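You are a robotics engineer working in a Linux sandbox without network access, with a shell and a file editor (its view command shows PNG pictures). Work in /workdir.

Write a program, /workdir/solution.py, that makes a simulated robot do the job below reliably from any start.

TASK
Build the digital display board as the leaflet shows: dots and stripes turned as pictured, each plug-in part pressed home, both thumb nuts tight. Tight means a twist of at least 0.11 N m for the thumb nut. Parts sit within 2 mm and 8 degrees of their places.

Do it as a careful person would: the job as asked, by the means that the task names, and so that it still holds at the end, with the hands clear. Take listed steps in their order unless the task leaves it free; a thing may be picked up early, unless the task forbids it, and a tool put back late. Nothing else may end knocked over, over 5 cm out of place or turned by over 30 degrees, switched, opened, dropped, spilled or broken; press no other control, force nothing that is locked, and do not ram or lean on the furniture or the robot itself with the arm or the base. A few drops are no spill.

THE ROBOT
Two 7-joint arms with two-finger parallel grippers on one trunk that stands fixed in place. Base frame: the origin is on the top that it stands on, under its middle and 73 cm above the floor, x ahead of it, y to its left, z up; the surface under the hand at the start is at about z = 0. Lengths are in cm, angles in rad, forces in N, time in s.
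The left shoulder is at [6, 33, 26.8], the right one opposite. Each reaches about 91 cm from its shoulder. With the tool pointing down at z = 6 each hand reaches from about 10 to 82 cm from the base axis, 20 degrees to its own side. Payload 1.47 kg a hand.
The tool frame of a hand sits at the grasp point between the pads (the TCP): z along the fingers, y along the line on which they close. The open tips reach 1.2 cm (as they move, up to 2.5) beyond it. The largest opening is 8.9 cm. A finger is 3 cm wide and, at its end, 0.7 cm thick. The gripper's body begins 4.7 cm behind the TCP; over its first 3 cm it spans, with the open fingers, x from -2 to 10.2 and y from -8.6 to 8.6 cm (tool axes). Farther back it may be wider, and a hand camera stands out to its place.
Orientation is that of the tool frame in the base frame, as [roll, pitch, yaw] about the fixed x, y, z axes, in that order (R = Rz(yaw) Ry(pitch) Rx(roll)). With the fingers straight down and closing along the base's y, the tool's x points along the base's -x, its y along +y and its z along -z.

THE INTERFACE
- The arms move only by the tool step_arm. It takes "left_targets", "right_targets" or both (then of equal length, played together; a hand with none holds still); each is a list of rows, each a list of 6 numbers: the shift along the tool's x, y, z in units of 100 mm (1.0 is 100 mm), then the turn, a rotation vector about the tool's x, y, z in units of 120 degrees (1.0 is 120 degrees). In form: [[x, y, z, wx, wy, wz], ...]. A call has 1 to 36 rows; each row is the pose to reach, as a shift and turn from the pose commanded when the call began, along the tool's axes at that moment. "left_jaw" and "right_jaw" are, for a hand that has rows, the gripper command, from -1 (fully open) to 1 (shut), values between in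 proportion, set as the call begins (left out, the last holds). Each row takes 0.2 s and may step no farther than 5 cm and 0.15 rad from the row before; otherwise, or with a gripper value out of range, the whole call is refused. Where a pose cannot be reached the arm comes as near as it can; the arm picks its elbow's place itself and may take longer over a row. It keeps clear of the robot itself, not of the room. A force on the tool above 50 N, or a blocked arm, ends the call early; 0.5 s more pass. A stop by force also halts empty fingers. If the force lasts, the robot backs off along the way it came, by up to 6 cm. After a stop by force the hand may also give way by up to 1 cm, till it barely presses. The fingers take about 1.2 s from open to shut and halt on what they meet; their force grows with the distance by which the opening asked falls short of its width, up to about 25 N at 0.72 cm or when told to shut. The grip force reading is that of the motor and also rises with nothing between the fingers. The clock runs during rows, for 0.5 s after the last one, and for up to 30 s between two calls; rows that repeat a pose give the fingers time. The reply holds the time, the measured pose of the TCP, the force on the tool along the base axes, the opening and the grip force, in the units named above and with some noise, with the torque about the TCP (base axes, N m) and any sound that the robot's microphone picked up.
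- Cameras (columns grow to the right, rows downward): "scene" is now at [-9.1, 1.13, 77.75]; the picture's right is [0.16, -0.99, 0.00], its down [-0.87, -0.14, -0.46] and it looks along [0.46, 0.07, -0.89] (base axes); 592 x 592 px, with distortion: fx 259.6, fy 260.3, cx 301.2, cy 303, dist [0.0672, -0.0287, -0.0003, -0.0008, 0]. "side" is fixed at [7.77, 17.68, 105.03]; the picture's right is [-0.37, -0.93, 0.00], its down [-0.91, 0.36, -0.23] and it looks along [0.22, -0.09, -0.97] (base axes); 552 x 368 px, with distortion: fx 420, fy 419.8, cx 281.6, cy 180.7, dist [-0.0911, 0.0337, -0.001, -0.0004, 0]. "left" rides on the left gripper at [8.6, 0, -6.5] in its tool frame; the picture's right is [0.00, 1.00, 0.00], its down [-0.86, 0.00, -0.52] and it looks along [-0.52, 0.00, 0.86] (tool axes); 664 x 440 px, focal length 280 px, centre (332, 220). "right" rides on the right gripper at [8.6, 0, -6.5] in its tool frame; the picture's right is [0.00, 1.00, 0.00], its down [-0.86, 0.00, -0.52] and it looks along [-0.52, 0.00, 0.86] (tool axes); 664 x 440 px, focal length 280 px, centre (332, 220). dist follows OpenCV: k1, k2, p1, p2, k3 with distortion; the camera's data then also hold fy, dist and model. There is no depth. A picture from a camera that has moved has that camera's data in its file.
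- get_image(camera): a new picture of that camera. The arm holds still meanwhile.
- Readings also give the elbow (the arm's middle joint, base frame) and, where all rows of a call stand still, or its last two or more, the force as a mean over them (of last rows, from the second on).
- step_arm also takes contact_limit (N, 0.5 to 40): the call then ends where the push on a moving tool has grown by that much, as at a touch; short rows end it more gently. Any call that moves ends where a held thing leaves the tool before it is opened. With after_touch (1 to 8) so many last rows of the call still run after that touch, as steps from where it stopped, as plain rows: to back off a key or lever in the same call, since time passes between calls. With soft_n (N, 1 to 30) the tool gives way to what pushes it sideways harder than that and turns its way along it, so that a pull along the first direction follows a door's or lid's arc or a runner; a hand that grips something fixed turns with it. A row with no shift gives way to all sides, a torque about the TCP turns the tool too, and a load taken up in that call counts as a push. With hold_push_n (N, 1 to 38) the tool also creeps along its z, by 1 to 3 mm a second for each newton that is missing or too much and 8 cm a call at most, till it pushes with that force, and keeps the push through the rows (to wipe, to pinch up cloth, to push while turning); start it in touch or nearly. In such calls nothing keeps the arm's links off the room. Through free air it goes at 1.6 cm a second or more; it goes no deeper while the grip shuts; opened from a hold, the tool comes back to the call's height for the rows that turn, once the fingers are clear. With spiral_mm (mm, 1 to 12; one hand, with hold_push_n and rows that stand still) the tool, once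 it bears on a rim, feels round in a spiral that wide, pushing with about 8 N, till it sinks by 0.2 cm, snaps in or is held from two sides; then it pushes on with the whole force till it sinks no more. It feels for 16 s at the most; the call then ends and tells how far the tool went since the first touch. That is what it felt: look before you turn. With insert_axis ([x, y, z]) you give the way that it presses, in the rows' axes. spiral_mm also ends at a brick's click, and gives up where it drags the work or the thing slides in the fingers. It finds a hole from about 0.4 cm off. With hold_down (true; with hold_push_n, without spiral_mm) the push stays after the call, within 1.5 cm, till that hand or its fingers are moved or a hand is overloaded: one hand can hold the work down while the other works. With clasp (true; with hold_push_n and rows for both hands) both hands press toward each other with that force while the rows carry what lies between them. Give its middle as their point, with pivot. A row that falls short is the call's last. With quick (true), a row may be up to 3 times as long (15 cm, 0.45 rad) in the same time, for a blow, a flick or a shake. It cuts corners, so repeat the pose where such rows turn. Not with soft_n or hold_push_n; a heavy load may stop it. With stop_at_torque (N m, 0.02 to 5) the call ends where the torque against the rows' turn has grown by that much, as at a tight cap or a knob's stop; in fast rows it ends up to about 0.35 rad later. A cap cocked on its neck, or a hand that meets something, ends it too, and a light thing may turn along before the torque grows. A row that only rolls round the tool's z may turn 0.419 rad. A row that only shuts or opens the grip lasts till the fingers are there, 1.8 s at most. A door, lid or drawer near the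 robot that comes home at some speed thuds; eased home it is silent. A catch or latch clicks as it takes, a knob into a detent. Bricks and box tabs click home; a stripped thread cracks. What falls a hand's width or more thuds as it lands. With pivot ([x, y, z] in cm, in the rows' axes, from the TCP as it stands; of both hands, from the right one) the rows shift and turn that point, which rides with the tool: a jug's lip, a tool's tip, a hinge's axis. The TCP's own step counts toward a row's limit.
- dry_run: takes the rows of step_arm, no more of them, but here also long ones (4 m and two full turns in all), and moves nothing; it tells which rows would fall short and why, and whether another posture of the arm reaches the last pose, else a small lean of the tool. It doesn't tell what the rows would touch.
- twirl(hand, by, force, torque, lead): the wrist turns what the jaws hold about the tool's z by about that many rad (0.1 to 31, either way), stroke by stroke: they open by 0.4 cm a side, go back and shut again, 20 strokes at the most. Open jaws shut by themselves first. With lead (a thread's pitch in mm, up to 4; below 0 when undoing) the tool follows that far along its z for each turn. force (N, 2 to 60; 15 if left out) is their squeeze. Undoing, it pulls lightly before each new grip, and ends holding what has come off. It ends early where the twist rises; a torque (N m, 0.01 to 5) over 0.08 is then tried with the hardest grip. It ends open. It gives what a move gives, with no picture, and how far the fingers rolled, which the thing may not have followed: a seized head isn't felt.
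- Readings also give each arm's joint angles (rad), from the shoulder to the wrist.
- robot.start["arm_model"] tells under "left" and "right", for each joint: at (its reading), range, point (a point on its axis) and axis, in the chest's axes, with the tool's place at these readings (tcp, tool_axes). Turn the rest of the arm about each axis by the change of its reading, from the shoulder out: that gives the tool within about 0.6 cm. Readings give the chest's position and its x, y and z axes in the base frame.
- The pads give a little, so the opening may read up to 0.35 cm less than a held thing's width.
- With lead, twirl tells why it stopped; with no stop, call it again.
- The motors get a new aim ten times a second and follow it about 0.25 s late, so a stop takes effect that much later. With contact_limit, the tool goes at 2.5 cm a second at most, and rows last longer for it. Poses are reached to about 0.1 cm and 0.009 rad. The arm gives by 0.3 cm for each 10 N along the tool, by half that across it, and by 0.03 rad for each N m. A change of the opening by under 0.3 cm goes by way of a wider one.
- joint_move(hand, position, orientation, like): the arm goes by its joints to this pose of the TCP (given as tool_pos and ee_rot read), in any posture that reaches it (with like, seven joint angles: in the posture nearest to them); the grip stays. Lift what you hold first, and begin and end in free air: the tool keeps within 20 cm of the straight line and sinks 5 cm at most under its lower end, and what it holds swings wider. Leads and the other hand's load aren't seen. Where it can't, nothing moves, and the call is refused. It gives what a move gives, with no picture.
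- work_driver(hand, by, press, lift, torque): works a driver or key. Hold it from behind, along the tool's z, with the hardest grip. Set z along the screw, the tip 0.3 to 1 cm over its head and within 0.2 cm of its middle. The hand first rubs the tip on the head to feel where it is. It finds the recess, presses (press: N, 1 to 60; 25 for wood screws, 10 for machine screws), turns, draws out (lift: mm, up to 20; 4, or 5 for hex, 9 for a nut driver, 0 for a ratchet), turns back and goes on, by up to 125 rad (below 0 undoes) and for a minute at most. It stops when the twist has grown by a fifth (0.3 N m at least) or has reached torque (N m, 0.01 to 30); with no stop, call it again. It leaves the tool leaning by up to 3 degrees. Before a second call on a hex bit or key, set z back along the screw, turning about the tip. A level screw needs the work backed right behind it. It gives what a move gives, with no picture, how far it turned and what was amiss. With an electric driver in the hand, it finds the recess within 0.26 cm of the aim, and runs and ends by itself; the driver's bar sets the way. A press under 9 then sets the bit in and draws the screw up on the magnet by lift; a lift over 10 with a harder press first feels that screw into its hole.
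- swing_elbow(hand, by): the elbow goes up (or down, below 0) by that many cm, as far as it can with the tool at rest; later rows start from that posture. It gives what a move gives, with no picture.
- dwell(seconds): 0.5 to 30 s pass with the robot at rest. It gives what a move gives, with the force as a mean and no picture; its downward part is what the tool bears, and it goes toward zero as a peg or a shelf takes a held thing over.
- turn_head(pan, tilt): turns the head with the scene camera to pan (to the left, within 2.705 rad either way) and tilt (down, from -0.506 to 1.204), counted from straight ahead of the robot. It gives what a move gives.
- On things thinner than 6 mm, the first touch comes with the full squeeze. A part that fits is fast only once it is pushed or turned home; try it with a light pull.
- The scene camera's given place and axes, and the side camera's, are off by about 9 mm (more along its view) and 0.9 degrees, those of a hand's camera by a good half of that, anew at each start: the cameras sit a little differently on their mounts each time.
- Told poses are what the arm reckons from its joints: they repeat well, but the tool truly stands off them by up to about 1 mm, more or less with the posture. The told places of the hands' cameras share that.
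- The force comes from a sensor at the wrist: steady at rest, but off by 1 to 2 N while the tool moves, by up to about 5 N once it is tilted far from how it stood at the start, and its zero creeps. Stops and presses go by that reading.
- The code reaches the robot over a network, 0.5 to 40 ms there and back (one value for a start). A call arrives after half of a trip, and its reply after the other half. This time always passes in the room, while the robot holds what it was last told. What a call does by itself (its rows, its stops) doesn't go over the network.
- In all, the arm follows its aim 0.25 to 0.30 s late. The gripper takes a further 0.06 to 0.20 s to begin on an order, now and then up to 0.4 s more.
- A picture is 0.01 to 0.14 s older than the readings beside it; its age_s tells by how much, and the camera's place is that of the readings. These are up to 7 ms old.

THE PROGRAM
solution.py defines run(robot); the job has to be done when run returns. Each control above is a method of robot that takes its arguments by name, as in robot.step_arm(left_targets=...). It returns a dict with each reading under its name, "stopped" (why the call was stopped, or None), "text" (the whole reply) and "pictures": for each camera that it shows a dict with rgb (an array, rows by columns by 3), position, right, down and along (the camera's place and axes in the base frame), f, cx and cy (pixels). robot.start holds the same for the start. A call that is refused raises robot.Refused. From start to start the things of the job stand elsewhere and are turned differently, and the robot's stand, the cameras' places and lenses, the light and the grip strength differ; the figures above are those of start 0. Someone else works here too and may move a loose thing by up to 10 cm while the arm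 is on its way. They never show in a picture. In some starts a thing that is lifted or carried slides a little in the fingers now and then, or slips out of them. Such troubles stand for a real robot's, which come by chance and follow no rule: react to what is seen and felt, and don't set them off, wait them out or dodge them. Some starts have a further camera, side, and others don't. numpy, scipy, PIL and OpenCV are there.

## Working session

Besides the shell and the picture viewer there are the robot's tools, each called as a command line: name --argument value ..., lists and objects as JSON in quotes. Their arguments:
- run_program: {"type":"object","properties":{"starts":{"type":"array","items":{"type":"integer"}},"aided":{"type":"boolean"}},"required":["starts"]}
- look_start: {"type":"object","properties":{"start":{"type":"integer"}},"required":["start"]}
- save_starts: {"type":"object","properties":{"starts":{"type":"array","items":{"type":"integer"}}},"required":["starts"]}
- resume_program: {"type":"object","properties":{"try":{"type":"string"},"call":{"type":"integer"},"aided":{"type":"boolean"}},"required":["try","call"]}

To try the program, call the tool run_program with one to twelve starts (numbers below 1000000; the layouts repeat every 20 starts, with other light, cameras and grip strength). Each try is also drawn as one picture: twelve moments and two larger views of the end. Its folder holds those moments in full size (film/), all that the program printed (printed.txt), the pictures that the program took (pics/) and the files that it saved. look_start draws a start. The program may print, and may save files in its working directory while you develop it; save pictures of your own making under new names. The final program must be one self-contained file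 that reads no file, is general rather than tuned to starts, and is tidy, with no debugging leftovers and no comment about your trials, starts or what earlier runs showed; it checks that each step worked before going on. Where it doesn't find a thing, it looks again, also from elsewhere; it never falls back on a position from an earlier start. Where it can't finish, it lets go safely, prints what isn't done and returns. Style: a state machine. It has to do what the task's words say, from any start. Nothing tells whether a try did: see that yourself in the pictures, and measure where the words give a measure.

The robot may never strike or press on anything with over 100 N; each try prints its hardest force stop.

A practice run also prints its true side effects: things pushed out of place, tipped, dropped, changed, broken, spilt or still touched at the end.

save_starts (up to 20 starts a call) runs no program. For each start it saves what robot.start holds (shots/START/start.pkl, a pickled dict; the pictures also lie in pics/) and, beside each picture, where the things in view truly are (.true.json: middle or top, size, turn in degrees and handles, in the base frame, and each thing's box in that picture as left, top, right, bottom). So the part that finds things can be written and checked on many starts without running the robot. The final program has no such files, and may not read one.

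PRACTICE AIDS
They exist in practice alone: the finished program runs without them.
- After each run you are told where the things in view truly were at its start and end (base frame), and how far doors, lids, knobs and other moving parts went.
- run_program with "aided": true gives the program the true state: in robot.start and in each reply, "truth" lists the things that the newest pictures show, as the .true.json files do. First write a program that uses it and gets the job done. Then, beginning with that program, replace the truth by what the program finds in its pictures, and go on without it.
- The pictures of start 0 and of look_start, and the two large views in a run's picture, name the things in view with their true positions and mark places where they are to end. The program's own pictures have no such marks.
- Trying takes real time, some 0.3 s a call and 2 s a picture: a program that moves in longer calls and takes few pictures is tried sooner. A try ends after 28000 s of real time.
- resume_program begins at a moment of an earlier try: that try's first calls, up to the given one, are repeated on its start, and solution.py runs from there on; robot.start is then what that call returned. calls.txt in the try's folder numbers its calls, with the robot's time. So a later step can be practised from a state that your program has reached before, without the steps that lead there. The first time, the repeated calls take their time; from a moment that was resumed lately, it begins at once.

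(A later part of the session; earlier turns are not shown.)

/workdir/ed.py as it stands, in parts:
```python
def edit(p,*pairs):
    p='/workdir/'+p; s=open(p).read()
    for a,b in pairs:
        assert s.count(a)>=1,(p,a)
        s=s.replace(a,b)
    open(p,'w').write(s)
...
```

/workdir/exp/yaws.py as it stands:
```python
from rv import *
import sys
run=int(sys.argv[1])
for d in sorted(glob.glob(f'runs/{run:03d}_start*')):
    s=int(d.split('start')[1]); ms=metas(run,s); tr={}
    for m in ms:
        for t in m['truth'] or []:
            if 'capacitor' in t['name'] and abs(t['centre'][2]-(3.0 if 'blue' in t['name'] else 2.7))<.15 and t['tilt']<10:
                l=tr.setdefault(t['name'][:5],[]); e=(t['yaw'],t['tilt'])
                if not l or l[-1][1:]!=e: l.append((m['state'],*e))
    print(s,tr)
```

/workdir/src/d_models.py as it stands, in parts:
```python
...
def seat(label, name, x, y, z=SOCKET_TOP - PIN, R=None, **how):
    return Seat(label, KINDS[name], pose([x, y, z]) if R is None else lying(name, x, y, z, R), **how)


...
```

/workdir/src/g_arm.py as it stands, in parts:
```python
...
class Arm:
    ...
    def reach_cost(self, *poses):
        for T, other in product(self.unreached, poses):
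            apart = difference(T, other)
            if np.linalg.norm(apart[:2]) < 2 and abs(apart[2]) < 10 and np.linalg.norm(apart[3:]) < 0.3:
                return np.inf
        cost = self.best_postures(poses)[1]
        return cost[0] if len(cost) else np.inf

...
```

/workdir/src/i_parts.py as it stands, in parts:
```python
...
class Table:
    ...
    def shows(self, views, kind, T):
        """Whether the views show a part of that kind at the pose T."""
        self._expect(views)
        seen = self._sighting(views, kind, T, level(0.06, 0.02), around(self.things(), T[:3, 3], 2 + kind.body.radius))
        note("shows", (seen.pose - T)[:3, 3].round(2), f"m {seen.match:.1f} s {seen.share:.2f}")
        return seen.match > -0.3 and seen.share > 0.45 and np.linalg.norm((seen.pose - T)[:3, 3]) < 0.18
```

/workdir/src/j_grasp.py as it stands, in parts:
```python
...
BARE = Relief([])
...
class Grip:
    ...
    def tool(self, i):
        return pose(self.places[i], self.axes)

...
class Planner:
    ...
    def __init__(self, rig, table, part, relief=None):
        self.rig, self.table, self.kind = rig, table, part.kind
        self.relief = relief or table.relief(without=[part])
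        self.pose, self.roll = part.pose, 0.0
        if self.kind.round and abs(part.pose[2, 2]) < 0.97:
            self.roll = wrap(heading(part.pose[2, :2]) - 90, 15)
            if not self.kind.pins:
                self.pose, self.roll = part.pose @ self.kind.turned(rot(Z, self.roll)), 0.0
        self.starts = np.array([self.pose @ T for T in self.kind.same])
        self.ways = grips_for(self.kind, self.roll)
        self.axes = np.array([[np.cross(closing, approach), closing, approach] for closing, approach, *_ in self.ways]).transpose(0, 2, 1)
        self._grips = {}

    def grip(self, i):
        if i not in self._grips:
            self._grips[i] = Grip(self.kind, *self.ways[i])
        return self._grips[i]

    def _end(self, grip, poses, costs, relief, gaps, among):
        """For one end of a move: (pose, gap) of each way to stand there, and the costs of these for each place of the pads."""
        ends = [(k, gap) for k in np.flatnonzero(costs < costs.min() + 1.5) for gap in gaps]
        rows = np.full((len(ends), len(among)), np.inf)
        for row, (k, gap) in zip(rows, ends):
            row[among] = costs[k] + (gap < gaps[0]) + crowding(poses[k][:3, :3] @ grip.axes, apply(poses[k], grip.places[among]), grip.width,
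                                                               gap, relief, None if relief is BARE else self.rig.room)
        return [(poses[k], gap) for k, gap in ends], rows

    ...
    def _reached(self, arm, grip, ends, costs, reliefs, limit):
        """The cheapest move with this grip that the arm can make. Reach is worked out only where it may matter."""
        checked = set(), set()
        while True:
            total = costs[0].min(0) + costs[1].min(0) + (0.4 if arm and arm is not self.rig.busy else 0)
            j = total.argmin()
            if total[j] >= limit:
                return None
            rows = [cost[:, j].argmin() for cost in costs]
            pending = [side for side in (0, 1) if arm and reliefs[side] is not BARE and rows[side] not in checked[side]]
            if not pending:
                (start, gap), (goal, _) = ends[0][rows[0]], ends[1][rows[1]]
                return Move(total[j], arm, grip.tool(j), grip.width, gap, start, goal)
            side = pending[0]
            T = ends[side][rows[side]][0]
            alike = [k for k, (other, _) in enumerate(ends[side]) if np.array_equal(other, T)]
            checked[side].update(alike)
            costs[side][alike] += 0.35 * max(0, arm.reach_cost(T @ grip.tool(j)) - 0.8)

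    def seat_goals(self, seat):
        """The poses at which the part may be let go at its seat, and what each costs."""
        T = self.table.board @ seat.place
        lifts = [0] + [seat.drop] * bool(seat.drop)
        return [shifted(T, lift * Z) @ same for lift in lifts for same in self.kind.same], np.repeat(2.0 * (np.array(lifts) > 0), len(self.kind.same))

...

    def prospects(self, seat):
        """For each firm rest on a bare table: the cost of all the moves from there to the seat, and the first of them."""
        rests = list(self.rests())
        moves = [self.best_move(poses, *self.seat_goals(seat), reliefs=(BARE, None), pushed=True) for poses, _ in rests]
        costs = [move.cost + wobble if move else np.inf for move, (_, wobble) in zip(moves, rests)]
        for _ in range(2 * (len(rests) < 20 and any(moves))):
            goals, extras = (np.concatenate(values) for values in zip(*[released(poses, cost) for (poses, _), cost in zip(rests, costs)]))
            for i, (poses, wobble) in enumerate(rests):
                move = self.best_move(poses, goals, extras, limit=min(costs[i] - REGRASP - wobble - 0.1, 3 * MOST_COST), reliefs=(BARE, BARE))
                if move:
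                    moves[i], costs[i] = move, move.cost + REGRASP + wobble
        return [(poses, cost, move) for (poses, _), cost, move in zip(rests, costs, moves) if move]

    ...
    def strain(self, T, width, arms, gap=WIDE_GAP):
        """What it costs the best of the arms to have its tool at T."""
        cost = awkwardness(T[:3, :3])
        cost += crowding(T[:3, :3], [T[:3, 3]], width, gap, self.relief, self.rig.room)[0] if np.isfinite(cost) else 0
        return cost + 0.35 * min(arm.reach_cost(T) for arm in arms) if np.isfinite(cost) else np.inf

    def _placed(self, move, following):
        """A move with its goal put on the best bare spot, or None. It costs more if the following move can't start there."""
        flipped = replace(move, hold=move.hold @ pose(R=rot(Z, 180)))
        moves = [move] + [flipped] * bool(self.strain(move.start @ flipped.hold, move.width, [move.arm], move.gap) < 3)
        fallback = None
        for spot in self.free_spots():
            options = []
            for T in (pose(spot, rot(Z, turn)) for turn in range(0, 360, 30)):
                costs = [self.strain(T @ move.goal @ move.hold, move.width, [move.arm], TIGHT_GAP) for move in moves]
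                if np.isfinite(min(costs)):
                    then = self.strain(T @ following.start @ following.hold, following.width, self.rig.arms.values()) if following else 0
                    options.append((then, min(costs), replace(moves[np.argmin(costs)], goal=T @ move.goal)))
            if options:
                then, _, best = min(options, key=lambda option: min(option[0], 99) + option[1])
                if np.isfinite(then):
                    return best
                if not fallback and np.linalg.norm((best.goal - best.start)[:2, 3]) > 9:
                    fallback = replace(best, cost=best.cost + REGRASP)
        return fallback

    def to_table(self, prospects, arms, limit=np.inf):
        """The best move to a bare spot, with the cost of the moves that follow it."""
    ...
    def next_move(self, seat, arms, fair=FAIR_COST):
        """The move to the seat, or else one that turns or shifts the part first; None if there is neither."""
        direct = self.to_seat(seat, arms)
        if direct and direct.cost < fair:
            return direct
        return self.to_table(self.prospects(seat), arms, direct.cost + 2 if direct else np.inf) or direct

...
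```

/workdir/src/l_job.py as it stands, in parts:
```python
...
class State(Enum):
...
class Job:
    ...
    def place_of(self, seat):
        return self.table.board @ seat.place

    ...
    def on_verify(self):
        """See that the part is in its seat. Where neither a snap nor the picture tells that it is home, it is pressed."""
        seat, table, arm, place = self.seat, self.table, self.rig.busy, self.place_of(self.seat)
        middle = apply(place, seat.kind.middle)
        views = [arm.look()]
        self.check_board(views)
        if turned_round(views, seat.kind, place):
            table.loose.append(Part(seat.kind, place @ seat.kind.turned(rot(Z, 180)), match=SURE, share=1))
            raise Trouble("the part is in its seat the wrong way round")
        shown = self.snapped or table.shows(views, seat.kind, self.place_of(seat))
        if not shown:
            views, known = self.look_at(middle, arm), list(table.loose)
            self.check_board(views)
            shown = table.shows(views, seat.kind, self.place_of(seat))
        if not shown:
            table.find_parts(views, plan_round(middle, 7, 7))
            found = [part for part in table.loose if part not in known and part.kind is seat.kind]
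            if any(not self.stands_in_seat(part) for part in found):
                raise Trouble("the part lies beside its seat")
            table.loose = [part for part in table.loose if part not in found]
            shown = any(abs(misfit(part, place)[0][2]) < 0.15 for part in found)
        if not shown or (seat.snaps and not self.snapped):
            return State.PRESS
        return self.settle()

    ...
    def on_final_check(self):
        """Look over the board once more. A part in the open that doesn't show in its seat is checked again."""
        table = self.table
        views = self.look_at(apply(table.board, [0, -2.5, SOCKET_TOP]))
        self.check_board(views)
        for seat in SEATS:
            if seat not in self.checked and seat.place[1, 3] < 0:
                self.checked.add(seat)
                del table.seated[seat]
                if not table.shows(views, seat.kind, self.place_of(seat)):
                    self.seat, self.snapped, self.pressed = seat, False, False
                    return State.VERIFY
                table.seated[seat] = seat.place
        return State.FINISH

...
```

```bash
cd /workdir; cat > /tmp/e.py <<'E'
import sys; sys.path.insert(0,'/workdir')
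from ed import *
edit('src/l_job.py',
('''                if not table.shows(views, seat.kind, self.place_of(seat)):
                    self.seat, self.snapped, self.pressed = seat, False, False
                    return State.VERIFY
                table.seated[seat] = seat.place
''','''                shown = table.shows(views, seat.kind, self.place_of(seat))
                if not shown or seat.kind.striped:
                    self.seat, self.snapped, self.pressed = seat, False, False
                    return State.ALIGN if shown else State.VERIFY
                table.seated[seat] = seat.place
'''))
edit('src/j_grasp.py',
("        self._grips = {}\n","        self._grips, self._reaches = {}, {}\n"),
('''    def _end(self''','''    def reach_cost(self, arm, T):
        key = arm, *np.round(T[:3, 3]), *np.round(T[:3, :3], 1).ravel()
        if key not in self._reaches:
            self._reaches[key] = arm.reach_cost(T)
        return self._reaches[key]

    def _end(self'''),
("max(0, arm.reach_cost(T @ grip.tool(j)) - 0.8)","max(0, self.reach_cost(arm, T @ grip.tool(j)) - 0.8)"),
("    def prospects(self, seat):","    def prospects(self, seat, arms):"),
("*self.seat_goals(seat), reliefs=(BARE, None), pushed=True)","*self.seat_goals(seat), arms, reliefs=(BARE, None), pushed=True)"),
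("self.to_table(self.prospects(seat), arms","self.to_table(self.prospects(seat, arms), arms"),
('''                    then = self.strain(T @ following.start @ following.hold, following.width, self.rig.arms.values()) if following else 0
''','''                    then = self.strain(T @ following.start @ following.hold, following.width, next_arms) if following else 0
'''),
('''        fallback = None
        for spot''','''        fallback, next_arms = None, [following.arm] if following and following.arm else self.rig.arms.values()
        for spot'''))
E
python3 /tmp/e.py; sed -e "s/'capacitor' in t\['name'\] and abs(t\['centre'\]\[2\]-(3.0 if 'blue' in t\['name'\] else 2.7))<.15/'buzzer' in t['name'] and abs(t['centre'][2]-2.4)<.12/" exp/yaws.py > exp/yawb.py; ./py exp/yawb.py 26 | cut -c1-150;  ./py exp/yawb.py 29 | cut -c1-150; grep -n '^\[' runs/029_start62/log.txt | grep 'PLAN\|PICK' | grep brown | cut -c1-150
```

```text
120 {'buzze': [(126, 90.0, 1), (131, 90.0, 0), (181, 89.0, 0), (183, 90.0, 0)]}
41 {'buzze': [(168, 90.0, 0)]}
47 {}
48 {'buzze': [(95, -91.0, 1), (151, -90.0, 1), (164, -91.0, 1)]}
51 {'buzze': [(88, -91.0, 0), (144, -90.0, 0), (150, -91.0, 0), (152, -90.0, 0)]}
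52 {}
57 {}
59 {}
62 {}
63 {'buzze': [(103, -90.0, 1), (151, -90.0, 2)]}
64 {'buzze': [(116, -90.0, 2), (122, -90.0, 1)]}
65 {'buzze': [(78, -89.0, 0)]}
66 {'buzze': [(83, 91.0, 1), (107, 91.0, 0)]}
69 {'buzze': [(148, 89.0, 0)]}
70 {'buzze': [(101, 91.0, 0)]}
73 {'buzze': [(99, 90.0, 0)]}
74 {'buzze': [(98, 90.0, 0)]}
75 {'buzze': [(109, -91.0, 2), (173, -90.0, 1)]}
77 {}
79 {'buzze': [(87, -90.0, 0)]}
392:[53] call 303 PLAN brown capacitor 
393:[54] call 303 PICK brown capacitor right cost 15.3 w 1.0 gap 0.22 152/15/0 > -150/15/0 seats=False at [ 20.  -22.9   0.5]
430:[58] call 333 PLAN brown capacitor 
431:[59] call 333 PICK brown capacitor right cost 6.8 w 1.0 gap 0.45 29/68/-0 > -115/-22/0 seats=True at [ 24.7 -47.9   0.5]
521:[66] call 408 PLAN brown capacitor 
522:[67] call 408 PICK brown capacitor right cost 9.3 w 1.0 gap 0.45 136/-0/0 > 120/-0/0 seats=False at [ 33.  -47.6   0.5]
546:[71] call 426 PLAN brown capacitor 
547:[72] call 426 PICK brown capacitor right cost 8.8 w 1.0 gap 0.45 121/1/-0 > 120/-0/-0 seats=False at [ 31.8 -47.3   0.5]
569:[76] call 442 PLAN brown capacitor 
570:[77] call 442 PICK brown capacitor right cost 7.2 w 1.0 gap 0.45 120/67/0 > -125/-22/0 seats=True at [ 31.8 -47.3   0.5]
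642:[83] call 503 PLAN brown capacitor 
643:[84] call 503 PICK brown capacitor right cost 9.5 w 1.0 gap 0.45 86/0/0 > 120/-0/0 seats=False at [ 32.6 -47.1   0.5]
665:[88] call 519 PLAN brown capacitor 
666:[89] call 519 PICK brown capacitor right cost 7.0 w 1.0 gap 0.45 120/60/-0 > -86/-30/0 seats=True at [ 31.8 -47.3   0.5]
723:[95] call 565 PLAN brown capacitor 
724:[96] call 565 PICK brown capacitor right cost 9.4 w 1.0 gap 0.45 135/0/0 > 120/-0/0 seats=False at [ 31.6 -47.6   0.5]
748:[100] call 583 PLAN brown capacitor 
749:[101] call 583 PICK brown capacitor right cost 6.6 w 1.0 gap 0.45 119/67/-0 > -120/-22/0 seats=True at [ 30.4 -47.3   0.5]
807:[107] call 631 PLAN brown capacitor 
808:[108] call 631 PICK brown capacitor right cost 9.5 w 1.0 gap 0.45 88/0/0 > 120/-0/0 seats=False at [ 31.1 -47.1   0.5]
830:[112] call 647 PLAN brown capacitor 
831:[113] call 647 PICK brown capacitor right cost 8.8 w 1.0 gap 0.45 120/0/-0 > 120/-0/-0 seats=False at [ 30.4 -47.3   0.5]
853:[117] call 663 PLAN brown capacitor 
854:[118] call 663 PICK brown capacitor right cost 8.8 w 1.0 gap 0.45 119/-0/0 > 120/-0/0 seats=False at [ 30.3 -47.4   0.5]
876:[122] call 679 PLAN brown capacitor 
877:[123] call 679 PICK brown capacitor right cost 4.4 w 1.0 gap 0.45 120/67/-0 > -49/-23/0 seats=True at [ 30.3 -47.4   0.5]
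```

```bash
cd /workdir; wc -l src/*.py; cat mk.sh; cat exp/log.py; ls runs | tail -5
```

```text
    72 src/a_geom.py
    88 src/b_kin.py
   139 src/c_solid.py
   259 src/d_models.py
   246 src/e_view.py
   185 src/f_fit.py
   347 src/g_arm.py
    73 src/h_scene.py
   419 src/i_parts.py
   335 src/j_grasp.py
   179 src/k_hand.py
   551 src/l_job.py
  2893 total
#!/bin/bash
cat src/[a-z]_*.py exp/log.py "$@" > solution.py

import pickle as _pickle, time as _time, io as _io, os as _os, traceback as _tb, builtins as _b
_LOG=[None]
def note(*a):
    with open('log.txt','a') as f: _b.print('  .',*a,file=f)
def print(*a,**k):
    _b.print(*a,**k)
    with open('log.txt','a') as f: _b.print('!!',*a,file=f)
_SHORT={'digit module':'digit','colon module':'colon','orange relay':'relay','buzzer module':'buzzer','white fuse':'fuse','coin cell':'cell','white spacer':'spacer','red window pane':'pane'}
class Logged:
    """dev only: logs every call, keeps the data of every picture"""
    def __init__(s,robot):
        s._r=robot; s.start=dict(robot.start)
        if 'arm_model' not in s.start:
            s.start['arm_model']=_pickle.load(open('/workdir/shots/0/start.pkl','rb'))['arm_model']
        s.start['pictures']=dict(s.start.get('pictures') or {})
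        for k in ('left','right'):
            if k not in s.start['pictures']: s.start['pictures'][k]=robot.get_image(camera=k)['pictures'][k]
        _pickle.dump({k:v for k,v in s.start.items()},open('start.pkl','wb'))
        s.Refused=robot.Refused; s.meta=[]; s.last=robot.start; s.tag=''; s.n=0; s.job=None; s.err=''
    def say(s,*a):
        with open('log.txt','a') as f: _b.print(*a,file=f)
    def __getattr__(s,name):
        def f(**kw):
            try: r=getattr(s._r,name)(**kw)
            except s.Refused as e:
                s.say('   REFUSED',name,e,*([s.last[kw['hand']+'_joint angles'],np.round(kw['like'],2).tolist(),np.round(kw['position'],1).tolist()] if 'like' in kw else [])); raise
            s.n+=1
            if name=='get_image':
                c=kw['camera']; p=dict(r['pictures'][c]); p.pop('rgb'); L=s.last; a=s.job and s.job.rig.arms.get(c)
                s.meta.append(dict(p,cam=c,tag=s.tag,call=s.n,T={k:pose(L[k+'_tool_pos'],Rotation.from_euler('xyz',L[k+'_ee_rot']).as_matrix()) for k in ('left','right')},w={k:L[k+'_opening'] for k in ('left','right')},q={k:L[k+'_joint angles'] for k in ('left','right')},truth=r.get('truth'),
                    held=a and a.held and (a.held[0].name,a.held[1]),other_held=a and a.other.held and (a.other.held[0].name,a.other.held[1]),state=s.state))
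                _pickle.dump(s.meta,open('meta.pkl','wb')); s.say(f'   #{s.n} pic {len(s.meta)-1} {c}',s.err)
            elif 't' in r:
                s.last=r; h=kw.get('hand') or ('left' if 'left_targets' in kw else 'right' if 'right_targets' in kw else s.__dict__.get('h','right')); s.h=h
                extra=[l for l in r['text'].split('\n') if not l.startswith(('t:','left_','right_','chest','head','left joints','right joints','hardest'))]
                o=' '.join(f"{k.split('_')[-1][:3]}={round(v,2) if isinstance(v,float) else v}" for k,v in kw.items() if not k.endswith('targets') and k not in ('hand','position','orientation','like'))
                if 'like' in kw: o+=f"dq={np.abs(np.array(kw['like'])-r[h+'_joint angles']).max():.2f}"
                st=(r['stopped'] or '').replace('; the commanded pose is now the measured one','').replace(f' ({h} hand)','').replace('stopped in ','').split('; the comm')[0].replace('the force on the tool changed by as much as was asked','touch')
                s.say(f"   #{s.n} {r['t']:.0f} {name[:2]} {h[0]}{len(kw.get(h+'_targets',[]))} {o} p={r[h+'_tool_pos']} F={r[h+'_ft_force']} w={r[h+'_opening']}".replace(', ',','),st,' | '.join(x for x in extra if x!=r['stopped'] and not x.startswith('stopped')))
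            return r
        return f
def _named():
    d={'BOARD':BOARD,'FOAM':FOAM,'RACK':RACK,'LEAFLET':LEAFLET,'BARE':BARE}
    d.update({'K'+k:v for k,v in KINDS.items()}); d.update({'S'+x.label:x for x in SEATS}); return d
def _save(job,state,f):
    """the job's state as plain data"""
    t=job.table; names={id(v):k for k,v in _named().items()}
    P=lambda p:(p.kind.name,p.pose,p.leaning,p.score,p.match,p.share,p.inspected)
    m=job.move
    _pickle.dump(dict(state=state.name,fix={names[id(k)]:v for k,v in t.fixtures.items()},loose=[P(p) for p in t.loose],seated={k.label:v for k,v in t.seated.items()},
        cam={a.name:(a.camera.error,a.camera.casts,a.camera.told_mount,a.aim,a.held and (a.held[0].name,a.held[1]),a.held_width,a.parked,a.out) for a in job.arms},busy=job.rig.busy.name,seat=job.seat and job.seat.label,
        part=job.part and P(job.part),part_i=t.loose.index(job.part) if job.part in t.loose else None,move=m and dict(vars(m),arm=m.arm.name),hints=job.hints,setbacks=job.setbacks,moves=job.moves,snapped=job.snapped,pressed=job.pressed,
        tight=[x.label for x in job.tight],reading={k:v for k,v in job.rig.reading.items() if k not in ('pictures','truth')}),open(f,'wb'))
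def _restore(job,f):
    d=_pickle.load(open(f,'rb')); N=_named(); t=job.table=Table(d['fix']['BOARD']); t.fixtures={N[k]:v for k,v in d['fix'].items()}
    P=lambda p:Part(KINDS[p[0]],*p[1:])
    t.loose=[P(p) for p in d['loose']]; t.seated={N['S'+k]:v for k,v in d['seated'].items()}
    for a in job.arms:
        a.camera.error,a.camera.casts,a.camera.told_mount,a.aim,h,a.held_width,a.parked,a.out=(*d['cam'][a.name],a.name==d['busy'])[:8]; a.held=h and (KINDS[h[0]],h[1]); job.board_views[a]=[]
    job.rig.busy=job.rig.arms[d['busy']]; job.seat=d['seat'] and N['S'+d['seat']]
    job.part=t.loose[d['part_i']] if d['part_i'] is not None else d['part'] and P(d['part'])
    job.move=d['move'] and Move(**dict(d['move'],arm=job.rig.arms[d['move']['arm']]))
    job.hints,job.setbacks,job.moves,job.snapped=d['hints'],d['setbacks'],d['moves'],d['snapped']; job.pressed=d.get('pressed',False); job.tight={N['S'+k] for k in d['tight']}
    job.update_room(); return State[d['state']],d
def _leans(T): R=T[:3,:3]; return f'{heading(R[:,0]):.0f}/{np.degrees(np.arctan2(R[2,0],-R[2,2])):.0f}/{np.degrees(np.arcsin(R[2,1])):.0f}'
_look=Arm.look
def _noted_look(a):
    d=difference(a.pose,a.aim); a.rig.robot.err=f'e={d[:3].round(2)} {(1000*d[3:]).round().astype(int)}'; return _look(a)
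Arm.look=_noted_look
RESUME=None; STOP_AFTER=None
def run(robot):
    cv2.setNumThreads(1); _os.makedirs('st',exist_ok=True)
    rb=Logged(robot); job=rb.job=Job(rb); state=State.FIND_BOARD; k=0; cpu={}
    if RESUME: state,_=_restore(job,RESUME)
    while state is not State.DONE:
        rb.state=k; rb.tag=f"{state.name} {job.seat.label if job.seat else ''}"; m=job.move
        if job.table and len(job.board_views)==2: _save(job,state,f'st/{k}.pkl')
        rb.say(f'[{k}] call {rb.n} {rb.tag}',f'{m.arm.name} cost {m.cost:.1f} w {m.width:.1f} gap {m.gap} {_leans(m.start@m.hold)} > {_leans(m.goal@m.hold)} seats={m.seats} at {m.start[:3,3].round(1)}' if state is State.PICK else '')
        t=_time.process_time(); name=state.name
        try: state=job.step(state)
        except Exception:
            print('CRASH in',rb.tag,_tb.format_exc()[-700:]); break
        cpu[name]=cpu.get(name,0)+_time.process_time()-t; k+=1
        if STOP_AFTER and state is State.CHOOSE and any(x.label==STOP_AFTER for x in job.table.seated): break
    rb.say('cpu',{k:round(v) for k,v in cpu.items()})
    _b.print('t',rb.last['t'],'pics',len(rb.meta),'cpu',round(sum(cpu.values())),'MB',__import__('resource').getrusage(0).ru_maxrss//1024)
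029_start75
029_start77
029_start79
030_start0
031_start74
```

```bash
cd /workdir; cat src/l_job.py
```

```text
# ----------------------------------------------------------------------------
# The job, as a state machine
# ----------------------------------------------------------------------------

MOST_SETBACKS, MOST_MOVES, MOST_PUT_DOWNS = 16, 16, 3
NUT_TORQUE, THREAD_PITCH = 0.16, 0.07
STRIPE_PLAY = 4.5


class State(Enum):
    FIND_BOARD = auto()
    CALIBRATE = auto()
    SURVEY = auto()
    CHOOSE = auto()
    SEARCH = auto()
    INSPECT = auto()
    PLAN = auto()
    DRAG = auto()
    PICK = auto()
    LIFT = auto()
    SHOW = auto()
    SET_DOWN = auto()
    SEAT = auto()
    VERIFY = auto()
    PRESS = auto()
    ALIGN = auto()
    TWIST = auto()
    TIGHTEN = auto()
    FINAL_CHECK = auto()
    RECOVER = auto()
    FINISH = auto()
    DONE = auto()


class Job:
    """Each state is the method of its name, which does one step, checks it and gives the next state."""

    def __init__(self, robot):
        self.rig = Rig(robot)
        self.arms = list(self.rig.arms.values())
        self.table = None
        self.board_views = {}
        self.seat = self.part = self.move = None
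        self.views, self.hints = [], []
        self.setbacks = self.moves = self.put_downs = self.unloaded = 0
        self.snapped = self.pressed = False
        self.tight, self.checked = set(), set()

    def run(self, state=State.FIND_BOARD):
        while state is not State.DONE:
            state = self.step(state)

    def step(self, state):
        try:
            return getattr(self, f"on_{state.name.lower()}")()
        except (Trouble, self.rig.robot.Refused) as trouble:
            print(f"{self.seat.label if self.seat else 'setting up'}: {trouble}")
            self.setbacks += 1
            if isinstance(trouble, Slipped):
                self.hints.append(trouble.place)
            if state is State.FINISH:
                return State.DONE
            return State.RECOVER if self.setbacks < MOST_SETBACKS + MOST_PUT_DOWNS + 2 else State.FINISH

    # -- helpers

    def park(self, arm):
        y = min(39, self.table.board[1, 3] + 38) if arm.name == "left" else -42
        arm.park([pose([x, y, 26], downward(side)) for x in (26, 30) for side in (-30, 0, 30)])

    def use(self, arm):
        """Only one arm at a time is out over the table."""
        if arm.other.out:
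            self.park(arm.other)
        self.rig.busy = arm
        return arm

    def look_at(self, point, arm=None, side=None, **how):
        """Views of a point by the given arm, or else by the handier one."""
        def distance(candidate):
            return np.linalg.norm(point - candidate.chain.shoulder) - 12 * (candidate is self.rig.busy)

        arm = arm or min(self.arms, key=distance)
        try:
            return look_at(self.use(arm), point, side, **how)
        except NoWay:
            return look_at(self.use(arm.other), point, side, **how)

    def update_room(self):
        board = self.table.board[:3, 3]
        anywhere = [pose([board[0] + 14, y, 0]) for y in (-42, 0, 42)]
        self.rig.room = room_shape(board, [self.table.fixtures[LEAFLET]] if LEAFLET in self.table.fixtures else anywhere)
        self.rig.relief = self.table.relief()

    def place_of(self, seat):
        return self.table.board @ seat.place

    def stands_in_seat(self, part):
        shift, turn = misfit(part, self.place_of(self.seat))
        return part.kind is self.seat.kind and np.hypot(*shift[:2]) < 0.3 and shift[2] < self.seat.entry and turn < 20

    def settle(self):
        """The part is home. That ends its step, unless it has a stripe to be checked."""
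        if self.seat.kind.striped:
            return State.ALIGN
        self.table.seated[self.seat] = self.seat.place
        return State.CHOOSE

    def check_board(self, views):
        if self.table.adjust_fixture(BOARD, views) < 0.3 and not self.table.follow_fixture(BOARD, views):
            self.hints.append(None)
            raise Trouble("the board is not where it was")

    # -- getting to know the table

    def on_find_board(self):
        board = rough_board(self.rig.robot.start["pictures"].values())
        for pan, tilt in ((0, 1.0), (0.6, 1.0), (-0.6, 1.0), (0, 0.6)):
            if board is None:
                self.rig.call("turn_head", pan=pan, tilt=tilt)
                board = rough_board([self.rig.robot.get_image(camera="scene")["pictures"]["scene"]])
        if board is None:
            raise Trouble("the board is not in sight")
        self.table = Table(board)
        self.update_room()
        self.rig.busy = self.rig.arms["right"]
        return State.CALIBRATE

    def on_calibrate(self):
        """Learn how a hand's camera sits, from four sides over the board."""
        arm = self.use(next(arm for arm in self.arms if arm not in self.board_views))
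        place = self.table.board[:3, 3] + 10.5 * Z
        postures = arm.best_postures([pose(place, downward(0))])[0]
        if not len(postures):
            raise NoWay(f"the {arm.name} arm does not reach the board")
        sense = np.sign(arm.chain.frames(postures[:1])[0, 6, 2, :3] @ arm.chain.axes[6])
        sides = sorted(np.arange(0, 360, 90) + 35 * self.setbacks, key=lambda side: wrap(np.degrees(postures[0, 6]) + sense * side))
        views = []
        for side in sides:
            with suppress(NoWay):
                arm.travel(pose(place, downward(side)), width=FULL_OPENING * (side != sides[-1]))
                arm.stay(2)
                views.append(arm.look())
        if len(views) < 3:
            raise NoWay(f"the {arm.name} hand can't turn over the board")
        for view in views:
            view.develop()
            view.expect([])
        board = self.table.board if self.board_views else seek(views, BOARD, range(-120, -59, 5))[0]
        board, share = calibrate(arm.camera, views, board)
        note("calibrated", round(share, 2), board[:2, 3].round(2), round(heading(board[:3, 0]), 2), np.median(arm.camera.casts, axis=0).round(2))
        if share < 0.45:
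            arm.camera.error = np.eye(4)
            raise Trouble(f"the {arm.name} camera does not make out the board")
        self.table.fixtures[BOARD] = board
        self.board_views[arm] = views + self.sweep(arm)
        return State.SURVEY if len(self.board_views) == 2 else State.CALIBRATE

    def sweep(self, arm):
        """Views of the arm's half of the table."""
        x, y = self.table.board[:2, 3] + RANDOM.uniform(-3, 3, 2) * (self.seat is not None)
        views = []
        for ahead, aside in ((11, 7), (11, 22), (11, 37), (-11, 37), (-11, 22), (-11, 7)):
            point = [max(17, x + ahead), y + (aside if arm.name == "left" else -aside), 0]
            with suppress(NoWay):
                arm.travel_to_any([[looking(point, 22, side, 25, 6)] for side in (-120, -90, -60, 60, 90, 120)], width=0)
                views.append(arm.look())
        return views

    def on_survey(self):
        """Map the whole table anew."""
        views = []
        for arm in sorted(self.arms, key=lambda arm: arm is not self.rig.busy):
            views += self.board_views[arm] or self.sweep(self.use(arm))
            self.board_views[arm] = []
        self.table.map(views)
        self.update_room()
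        return State.CHOOSE

    # -- finding the next part

    def on_choose(self):
        seat = next((seat for seat in SEATS if seat not in self.table.seated or (seat.kind.name == "nut" and seat not in self.tight)), None)
        if seat is not self.seat:
            self.seat, self.setbacks, self.moves, self.pressed = seat, 0, 0, False
        if seat is None:
            return State.FINAL_CHECK
        if self.setbacks >= MOST_SETBACKS:
            return State.FINISH
        if seat in self.table.seated:
            return State.TIGHTEN
        parts = [part for part in self.table.loose if part.kind is seat.kind]
        parts = [part for part in parts if part.belief > SURE] or parts
        if not parts or self.hints:
            return State.SEARCH
        self.update_room()
        moves = [Planner(self.rig, self.table, part).to_seat(seat, self.arms) for part in parts]
        self.part, self.move = min(zip(parts, moves), key=lambda pair: pair[1].cost if pair[1] else MOST_COST + 1 / pair[0].belief)
        return State.INSPECT

    def on_search(self):
        """Look where something went missing, then closer at doubtful parts, then everywhere."""
        if self.hints:
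            point = self.hints.pop()
            if point is None:
                return State.SURVEY
            views = self.look_at(point * [1, 1, 0], close=False)
            self.table.find_missing(views, plan_round(point, 14, 14))
            return State.CHOOSE
        doubtful = self.table.doubtful()
        if doubtful:
            self.part, self.move = doubtful[0], None
            return State.INSPECT
        self.hints.append(None)
        self.setbacks += 2
        raise Trouble(f"no {self.seat.kind.name} is in sight")

    def on_inspect(self):
        """Look closely at the part and at what lies next to it."""
        table, point = self.table, self.part.middle
        side = heading((self.move.start @ self.move.hold)[:3, 0]) if self.move else None
        self.views = self.look_at(point, self.move and self.move.arm, side, facing=self.part.telling_sides())
        for shape, _ in around(table.fixtures.items(), point, 2):
            if shape is not LEAFLET:
                table.adjust_fixture(shape, self.views)
        neighbours = [part for part in table.loose if part is not self.part and np.linalg.norm(part.middle - point) < 4.5]
        self.part = table.review(self.views, self.part, afresh=True)
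        if not self.part:
            self.hints.append(point)
            self.setbacks += 0.5
            return State.CHOOSE
        for part in neighbours:
            table.review(self.views, part)
        table.find_parts(self.views, plan_round(point, 5, 5))
        return State.PLAN if self.part.kind is self.seat.kind else State.CHOOSE

    def on_plan(self):
        """Find a way to the seat; failing that, make room."""
        self.update_room()
        self.moves += 1
        if self.moves > MOST_MOVES:
            return State.FINISH
        if self.stands_in_seat(self.part) and not self.pressed:
            self.table.loose.remove(self.part)
            self.snapped = False
            return State.VERIFY
        self.move = Planner(self.rig, self.table, self.part).next_move(self.seat, self.arms, FAIR_COST + 3 * (self.moves - 1))
        if self.move:
            return State.PICK
        points = np.array([self.part.middle, self.place_of(self.seat)[:3, 3]])
        gaps = {part: part.kind.shape.distance(apply(inv(part.pose), points)).min() for part in self.table.loose if part is not self.part}
        for part in sorted(gaps, key=gaps.get):
            self.move = gaps[part] < 4 and Planner(self.rig, self.table, part).aside(self.arms)
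            if self.move:
                self.part = part
                return State.PICK
        self.move = Planner(self.rig, self.table, self.part).drag(self.arms)
        if not self.move:
            raise Trouble("there is no way to take hold of the part")
        return State.DRAG

    # -- moving it

    def on_drag(self):
        """Where the fingers don't fit round a part, a fingertip on top of it draws it clear."""
        move, arm = self.move, self.use(self.move.arm)
        start, goal = move.start @ move.hold, move.goal @ move.hold
        arm.approach(shifted(start, 0.6 * Z), [start, goal], 0)
        sink(arm, arm.aim, 0.8, 2)
        arm.follow([arm.aim] * 4 + through([arm.aim, shifted(arm.aim, (goal - start)[:3, 3])], 0.15), rest=1, hold_push_n=3)
        arm.aim = arm.pose
        arm.glide(shifted(arm.aim, 0.5 * Z), shifted(arm.aim, 2.5 * Z), step=0.3, rest=1)
        self.part.pose, self.move = shifted(move.start, 0.75 * (goal - start)[:3, 3]), None
        return State.INSPECT

    def on_pick(self):
        move, kind, arm = self.move, self.part.kind, self.use(self.move.arm)
        grasp = move.start @ move.hold
        arm.approach(shifted(grasp, HOVER * way_out(grasp)), [grasp], move.width + 2 * move.gap)
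        arm.stay(3)
        view, self.unloaded = arm.look(), arm.force[2]
        start = self.table.track(self.part, move.start, view, [other for other in self.views if other.camera is view.camera])
        if start is None:
            self.setbacks += 1
            return State.INSPECT if self.setbacks < MOST_SETBACKS else State.RECOVER
        grasp, move.start = start @ move.hold, start
        arm.glide(shifted(grasp, 1.5 * way_out(grasp)), grasp, step=0.3, rest=1, contact_limit=4)
        if np.linalg.norm(arm.pose[:3, 3] - grasp[:3, 3]) > 0.3:
            raise Trouble("the fingers met something on their way down")
        arm.stay(2, width=0)
        if not arm.holds(move.width):
            raise Trouble(f"the fingers shut to {arm.opening:.1f} cm instead of {move.width:.1f}")
        move.hold = move.hold @ pose((inv(grasp) @ arm.pose)[:3, 3] * [1, 0, 1])
        arm.held, arm.held_width = (kind, inv(move.hold)), move.width
        return State.TWIST if move.twists else State.LIFT

    def on_lift(self):
        """Lift the part, gently at first where it may be stuck."""
        move, kind, arm, start, unloaded = self.move, self.part.kind, self.move.arm, self.move.start, self.unloaded
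        on_board = BOARD.distance(apply(inv(self.table.board), self.part.middle)) < 2 and self.part.middle[2] > PCB_TOP
        plugged, trial = kind.pins and start[2, 2] > 0.8 and start[2, 3] > 0.6, 0.55 if on_board else 1.2
        stuck = (on_board or plugged) and not lift_off(arm, trial, unloaded)
        if stuck and not (plugged and pry(arm, apply(start, PIN * Z), trial, unloaded)):
            let_go(arm)
            self.pressed = False
            raise Trouble("the part is stuck fast")
        self.table.loose.remove(self.part)
        self.put_downs = 0
        arm.glide(shifted(arm.aim, 1.0 * Z), shifted(arm.aim, 2.5 * Z), step=0.5)
        if stuck:
            raise Trouble("the part had to be pried loose, and needs a new grip")
        return State.SET_DOWN if not move.seats else State.SHOW if kind.round and kind.pins else State.SEAT

    def on_show(self):
        """A round part may sit turned in the fingers: let the other hand's camera see how its pins stand."""
        move, arm, kind = self.move, self.move.arm, self.part.kind
        views = show_foot(arm, move.hold, kind.striped)
        self.use(arm)
        turn = turn_in_hand(views, kind, arm.pose @ inv(move.hold), arm)
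        if turn is None:
            raise Trouble("the pins don't show where they should be")
        move.start, move.hold = move.start @ pose(R=rot(Z, turn)), pose(R=rot(Z, -turn)) @ move.hold
        arm.held = kind, inv(move.hold)
        onward = Planner(self.rig, self.table, self.part).carry_on(move, self.seat)
        if not onward:
            raise Trouble("the pins point the wrong way for this grip")
        self.move = onward
        return State.SEAT

    def on_set_down(self):
        move, arm, kind = self.move, self.move.arm, self.part.kind
        T, back = move.goal @ move.hold, move.goal is move.start
        arm.approach(shifted(T, 1.3 * Z), [T])
        drop = 0 if back else apply(move.goal, kind.shape.corners)[:, 2].min()
        sink(arm, arm.aim, arm.aim[2, 3] - T[2, 3] + 0.1 * (drop < 0.1), 2)
        self.table.loose.append(replace(self.part, pose=shifted(move.goal, -drop * Z), leaning=back and self.part.leaning, inspected=False))
        let_go(arm, move.gap if back else WIDE_GAP)
        return State.CHOOSE

    def on_seat(self):
        """Lower the part into its seat, feel for the seat if it stands on the rim, and push it home."""
        move, arm, seat = self.move, self.move.arm, self.seat
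        tool = inv(self.table.board) @ move.goal @ move.hold
        lift = max(0.0, (apply(inv(self.table.board) @ move.goal, seat.kind.middle) - apply(seat.place, seat.kind.middle))[2])
        above = seat.entry - lift + 0.3
        arm.approach(shifted(self.table.board @ tool, (above + 0.3) * Z), [self.table.board @ tool])
        self.check_board([arm.look()])
        home = self.table.board @ tool
        arm.glide(shifted(home, above * Z), step=0.3, rest=4)
        snaps, unloaded = self.rig.snaps, arm.force[2]

        def short():
            return arm.pose[2, 3] - home[2, 3]

        def entered():
            return self.rig.snaps > snaps or (short() < np.clip(above - 0.62, 0.2, 0.6) and np.hypot(*(arm.pose - home)[:2, 3]) < 0.5)

        force = min(seat.push, FIRST_PUSH)
        sink(arm, arm.aim, above + (0 if lift > 0.1 else 0.15 + GIVE * force), force)
        note("push", round(short(), 2), self.rig.snaps > snaps)
        if not entered():
            feel_for_hole(arm, seat.push)
            note("spiral", round(short(), 2), (arm.pose - home)[:2, 3].round(2), self.rig.snaps > snaps)
        elif seat.snaps and self.rig.snaps == snaps:
            sink(arm, arm.aim, arm.aim[2, 3] - home[2, 3] + 0.25 + GIVE * seat.push, seat.push)
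            note("push on", round(short(), 2), self.rig.snaps > snaps)
        if not entered() and lift_off(arm, 0.6, unloaded):
            raise Trouble("the part does not go in")
        self.snapped, self.pressed = self.rig.snaps > snaps, False
        let_go(arm)
        return State.VERIFY

    def on_verify(self):
        """See that the part is in its seat. Where neither a snap nor the picture tells that it is home, it is pressed."""
        seat, table, arm, place = self.seat, self.table, self.rig.busy, self.place_of(self.seat)
        middle = apply(place, seat.kind.middle)
        views = [arm.look()]
        self.check_board(views)
        if turned_round(views, seat.kind, place):
            table.loose.append(Part(seat.kind, place @ seat.kind.turned(rot(Z, 180)), match=SURE, share=1))
            raise Trouble("the part is in its seat the wrong way round")
        shown = self.snapped or table.shows(views, seat.kind, self.place_of(seat))
        if not shown:
            views, known = self.look_at(middle, arm), list(table.loose)
            self.check_board(views)
            shown = table.shows(views, seat.kind, self.place_of(seat))
        if not shown:
            table.find_parts(views, plan_round(middle, 7, 7))
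            found = [part for part in table.loose if part not in known and part.kind is seat.kind]
            if any(not self.stands_in_seat(part) for part in found):
                raise Trouble("the part lies beside its seat")
            table.loose = [part for part in table.loose if part not in found]
            shown = any(abs(misfit(part, place)[0][2]) < 0.15 for part in found)
        if not shown or (seat.snaps and not self.snapped):
            return State.PRESS
        return self.settle()

    def on_press(self):
        """Push the part home with the shut fingertips, which also tell how high it stands."""
        seat, place, relief = self.seat, self.place_of(self.seat), self.table.relief()
        top = np.r_[apply(place, seat.kind.middle)[:2], apply(place, seat.kind.shape.corners)[:, 2].max() + fingertip(0)]
        tools = [pose(top, downward(side)) for side in range(0, 360, 30)]
        options = [(crowding(T[:3, :3], [top], 0, 0, relief, self.rig.room)[0] + arm.reach_cost(T) + 3 * (arm is not self.rig.busy), arm, T)
                   for arm in self.arms for T in tools]
        cost, arm, T = min(options, key=lambda option: option[0])
        self.pressed = True
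        self.hints.append(top)
        if not np.isfinite(cost):
            raise NoWay("there is no room to press the part")
        above, force = seat.entry + 0.4, seat.push + 4
        self.use(arm).approach(shifted(T, above * Z), [T], 0)
        sink(arm, arm.aim, above + 0.15 + GIVE * force, force)
        proud = arm.pose[2, 3] - T[2, 3]
        note("press", round(proud, 2))
        arm.glide(shifted(arm.aim, 2.5 * Z), rest=1)
        if abs(proud) > 0.2:
            raise Trouble("the part does not go home" if proud > 0 else "the part is not in its seat")
        self.hints.pop()
        return self.settle()

    def on_align(self):
        """A capacitor's pins have play in their slot, so see where its stripe points."""
        seat, table, place = self.seat, self.table, self.place_of(self.seat)
        self.views = self.look_at(apply(place, seat.kind.middle), self.rig.busy, facing=[heading(-place[:3, 0])])
        self.check_board(self.views)
        self.part, place = table.stripe(self.views, seat.kind, self.place_of(seat)), self.place_of(seat)
        turn = heading((inv(place) @ self.part.pose)[:3, 0])
        note("align", round(turn, 1), round(self.part.share, 2), (self.part.pose - place)[:3, 3].round(2))
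        if abs(turn) < STRIPE_PLAY and self.part.share > 0.45:
            table.seated[seat] = seat.place
            return State.CHOOSE
        self.part.pose, self.pressed = place @ pose(R=rot(Z, turn)), abs(turn) > 45
        table.loose.append(self.part)
        self.moves += 1
        self.update_room()
        move = Planner(self.rig, table, self.part).best_move([self.part.pose], [place], arms=self.arms)
        if not move or self.pressed or self.part.share < 0.45 or self.moves > MOST_MOVES:
            raise Trouble("the stripe does not point to the left")
        self.move = replace(move, twists=True)
        return State.PICK

    def on_twist(self):
        """Turn a part straight where it stands in its socket."""
        move, arm = self.move, self.move.arm
        turn = np.radians(heading((inv(move.start) @ move.goal)[:3, 0]))
        arm.follow(through([arm.aim, nudged(arm.aim, move.start[:3, 3], np.r_[0, 0, 0, turn * Z])[0]], 0.1, 0.03), rest=3, stop_at_torque=0.2)
        note("twist", round(np.degrees(turn), 1), arm.torque)
        let_go(arm)
        self.table.loose.remove(self.part)
        self.snapped = False
        return State.PRESS

    def on_tighten(self):
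        """Turn a nut down until the twist at the wrist rises to the torque asked for."""
        seat, table, kind = self.seat, self.table, self.seat.kind
        width, foot = kind.size[0], table.seated[seat][2, 3]

        def tool(R):
            return pose(self.place_of(seat)[:3, 3] * [1, 1, 0] + (foot + 0.17 + fingertip(width)) * Z, R)

        options = [(arm.reach_cost(tool(downward(side))) + (arm is not self.rig.busy), arm, side) for arm in self.arms for side in range(0, 360, 45)]
        _, arm, side = min(options, key=lambda option: option[0])
        self.use(arm).approach(shifted(tool(downward(side)), HOVER * Z), [tool(downward(side))], width + 1.0)
        self.check_board([arm.look()])
        for _ in range(5):
            T = tool(downward(heading(arm.pose[:3, 0])))
            arm.glide(T, step=0.3, rest=1, contact_limit=5)
            if np.linalg.norm(arm.pose[:3, 3] - T[:3, 3]) > 0.3:
                raise Trouble("the fingers met something beside the nut")
            reply = self.rig.call("twirl", hand=arm.name, by=31, lead=10 * THREAD_PITCH, torque=NUT_TORQUE)
            arm.aim = arm.pose
            rolled = re.search(r"fingers rolled: (-?[\d.]+)", reply["text"])
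            foot = max(TIGHT_NUT, foot - (abs(float(rolled[1])) if rolled else 0) * THREAD_PITCH / (2 * np.pi))
            table.seated[seat] = shifted(seat.place, (foot - seat.place[2, 3]) * Z)
            if reply["stopped"]:
                break
        arm.glide(shifted(arm.aim, 3 * Z), step=0.7, rest=1)
        views = [arm.look()]
        self.check_board(views)
        down = shifted(seat.place, (TIGHT_NUT - seat.place[2, 3]) * Z)
        del table.seated[seat]
        seen = table.shows(views, kind, table.board @ down)
        table.seated[seat] = down if seen else shifted(seat.place, (foot - seat.place[2, 3]) * Z)
        if not reply["stopped"]:
            table.loose.append(Part(kind, table.board @ table.seated.pop(seat) @ kind.turned(rot(X, 180)), True, match=SURE, share=1))
            raise Trouble("the nut spins without taking the thread, so it is to be turned over")
        if "torque" not in reply["stopped"] or not seen:
            raise Trouble(f"the nut is not tight yet ({reply['stopped']})")
        self.tight.add(seat)
        return State.CHOOSE

    def on_final_check(self):
        """Look over the board once more. A part in the open that doesn't show in its seat is checked again."""
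        table = self.table
        views = self.look_at(apply(table.board, [0, -2.5, SOCKET_TOP]))
        self.check_board(views)
        for seat in SEATS:
            if seat not in self.checked and seat.place[1, 3] < 0:
                self.checked.add(seat)
                del table.seated[seat]
                shown = table.shows(views, seat.kind, self.place_of(seat))
                if not shown or seat.kind.striped:
                    self.seat, self.snapped, self.pressed = seat, False, False
                    return State.ALIGN if shown else State.VERIFY
                table.seated[seat] = seat.place
        return State.FINISH

    # -- when something goes wrong, and at the end

    def on_recover(self):
        """Put down what is held and get clear, then take stock."""
        arm = self.rig.busy
        if arm and arm.other.out and arm.other.parked is not None:
            self.park(arm.other)
        self.rig.call("dwell", seconds=1.5)
        if arm and arm.held and arm.opening > 0.12:
            self.put_downs += 1 if arm.holds(arm.held_width) else MOST_PUT_DOWNS + 1
            planner = Planner(self.rig, self.table, self.part)
            onward = self.put_downs <= MOST_PUT_DOWNS and planner.carry_on(self.move, None)
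            if onward:
                self.move = onward
                return State.SET_DOWN
            self.hints.append(empty_hand(arm, planner.free_spots(2)))
        if arm:
            arm.aim = arm.pose
            if arm.held or arm.headroom(arm.pose) < -0.2:
                let_go(arm, rise=1.5)
            arm.rise()
        if self.setbacks >= MOST_SETBACKS:
            return State.FINISH
        return State.FIND_BOARD if not self.table else State.CALIBRATE if len(self.board_views) < 2 else State.CHOOSE

    def on_finish(self):
        left = [seat.label for seat in SEATS if not self.table or seat not in self.table.seated or (seat.kind.name == "nut" and seat not in self.tight)]
        print("Not done: " + ", ".join(left) if left else "The board is built.")
        arm = self.rig.busy
        if arm and arm.held:
            let_go(arm)
        if arm:
            self.park(arm)
        return State.DONE


def note(*words):
    pass


def run(robot):
    cv2.setNumThreads(1)
    Job(robot).run()
```

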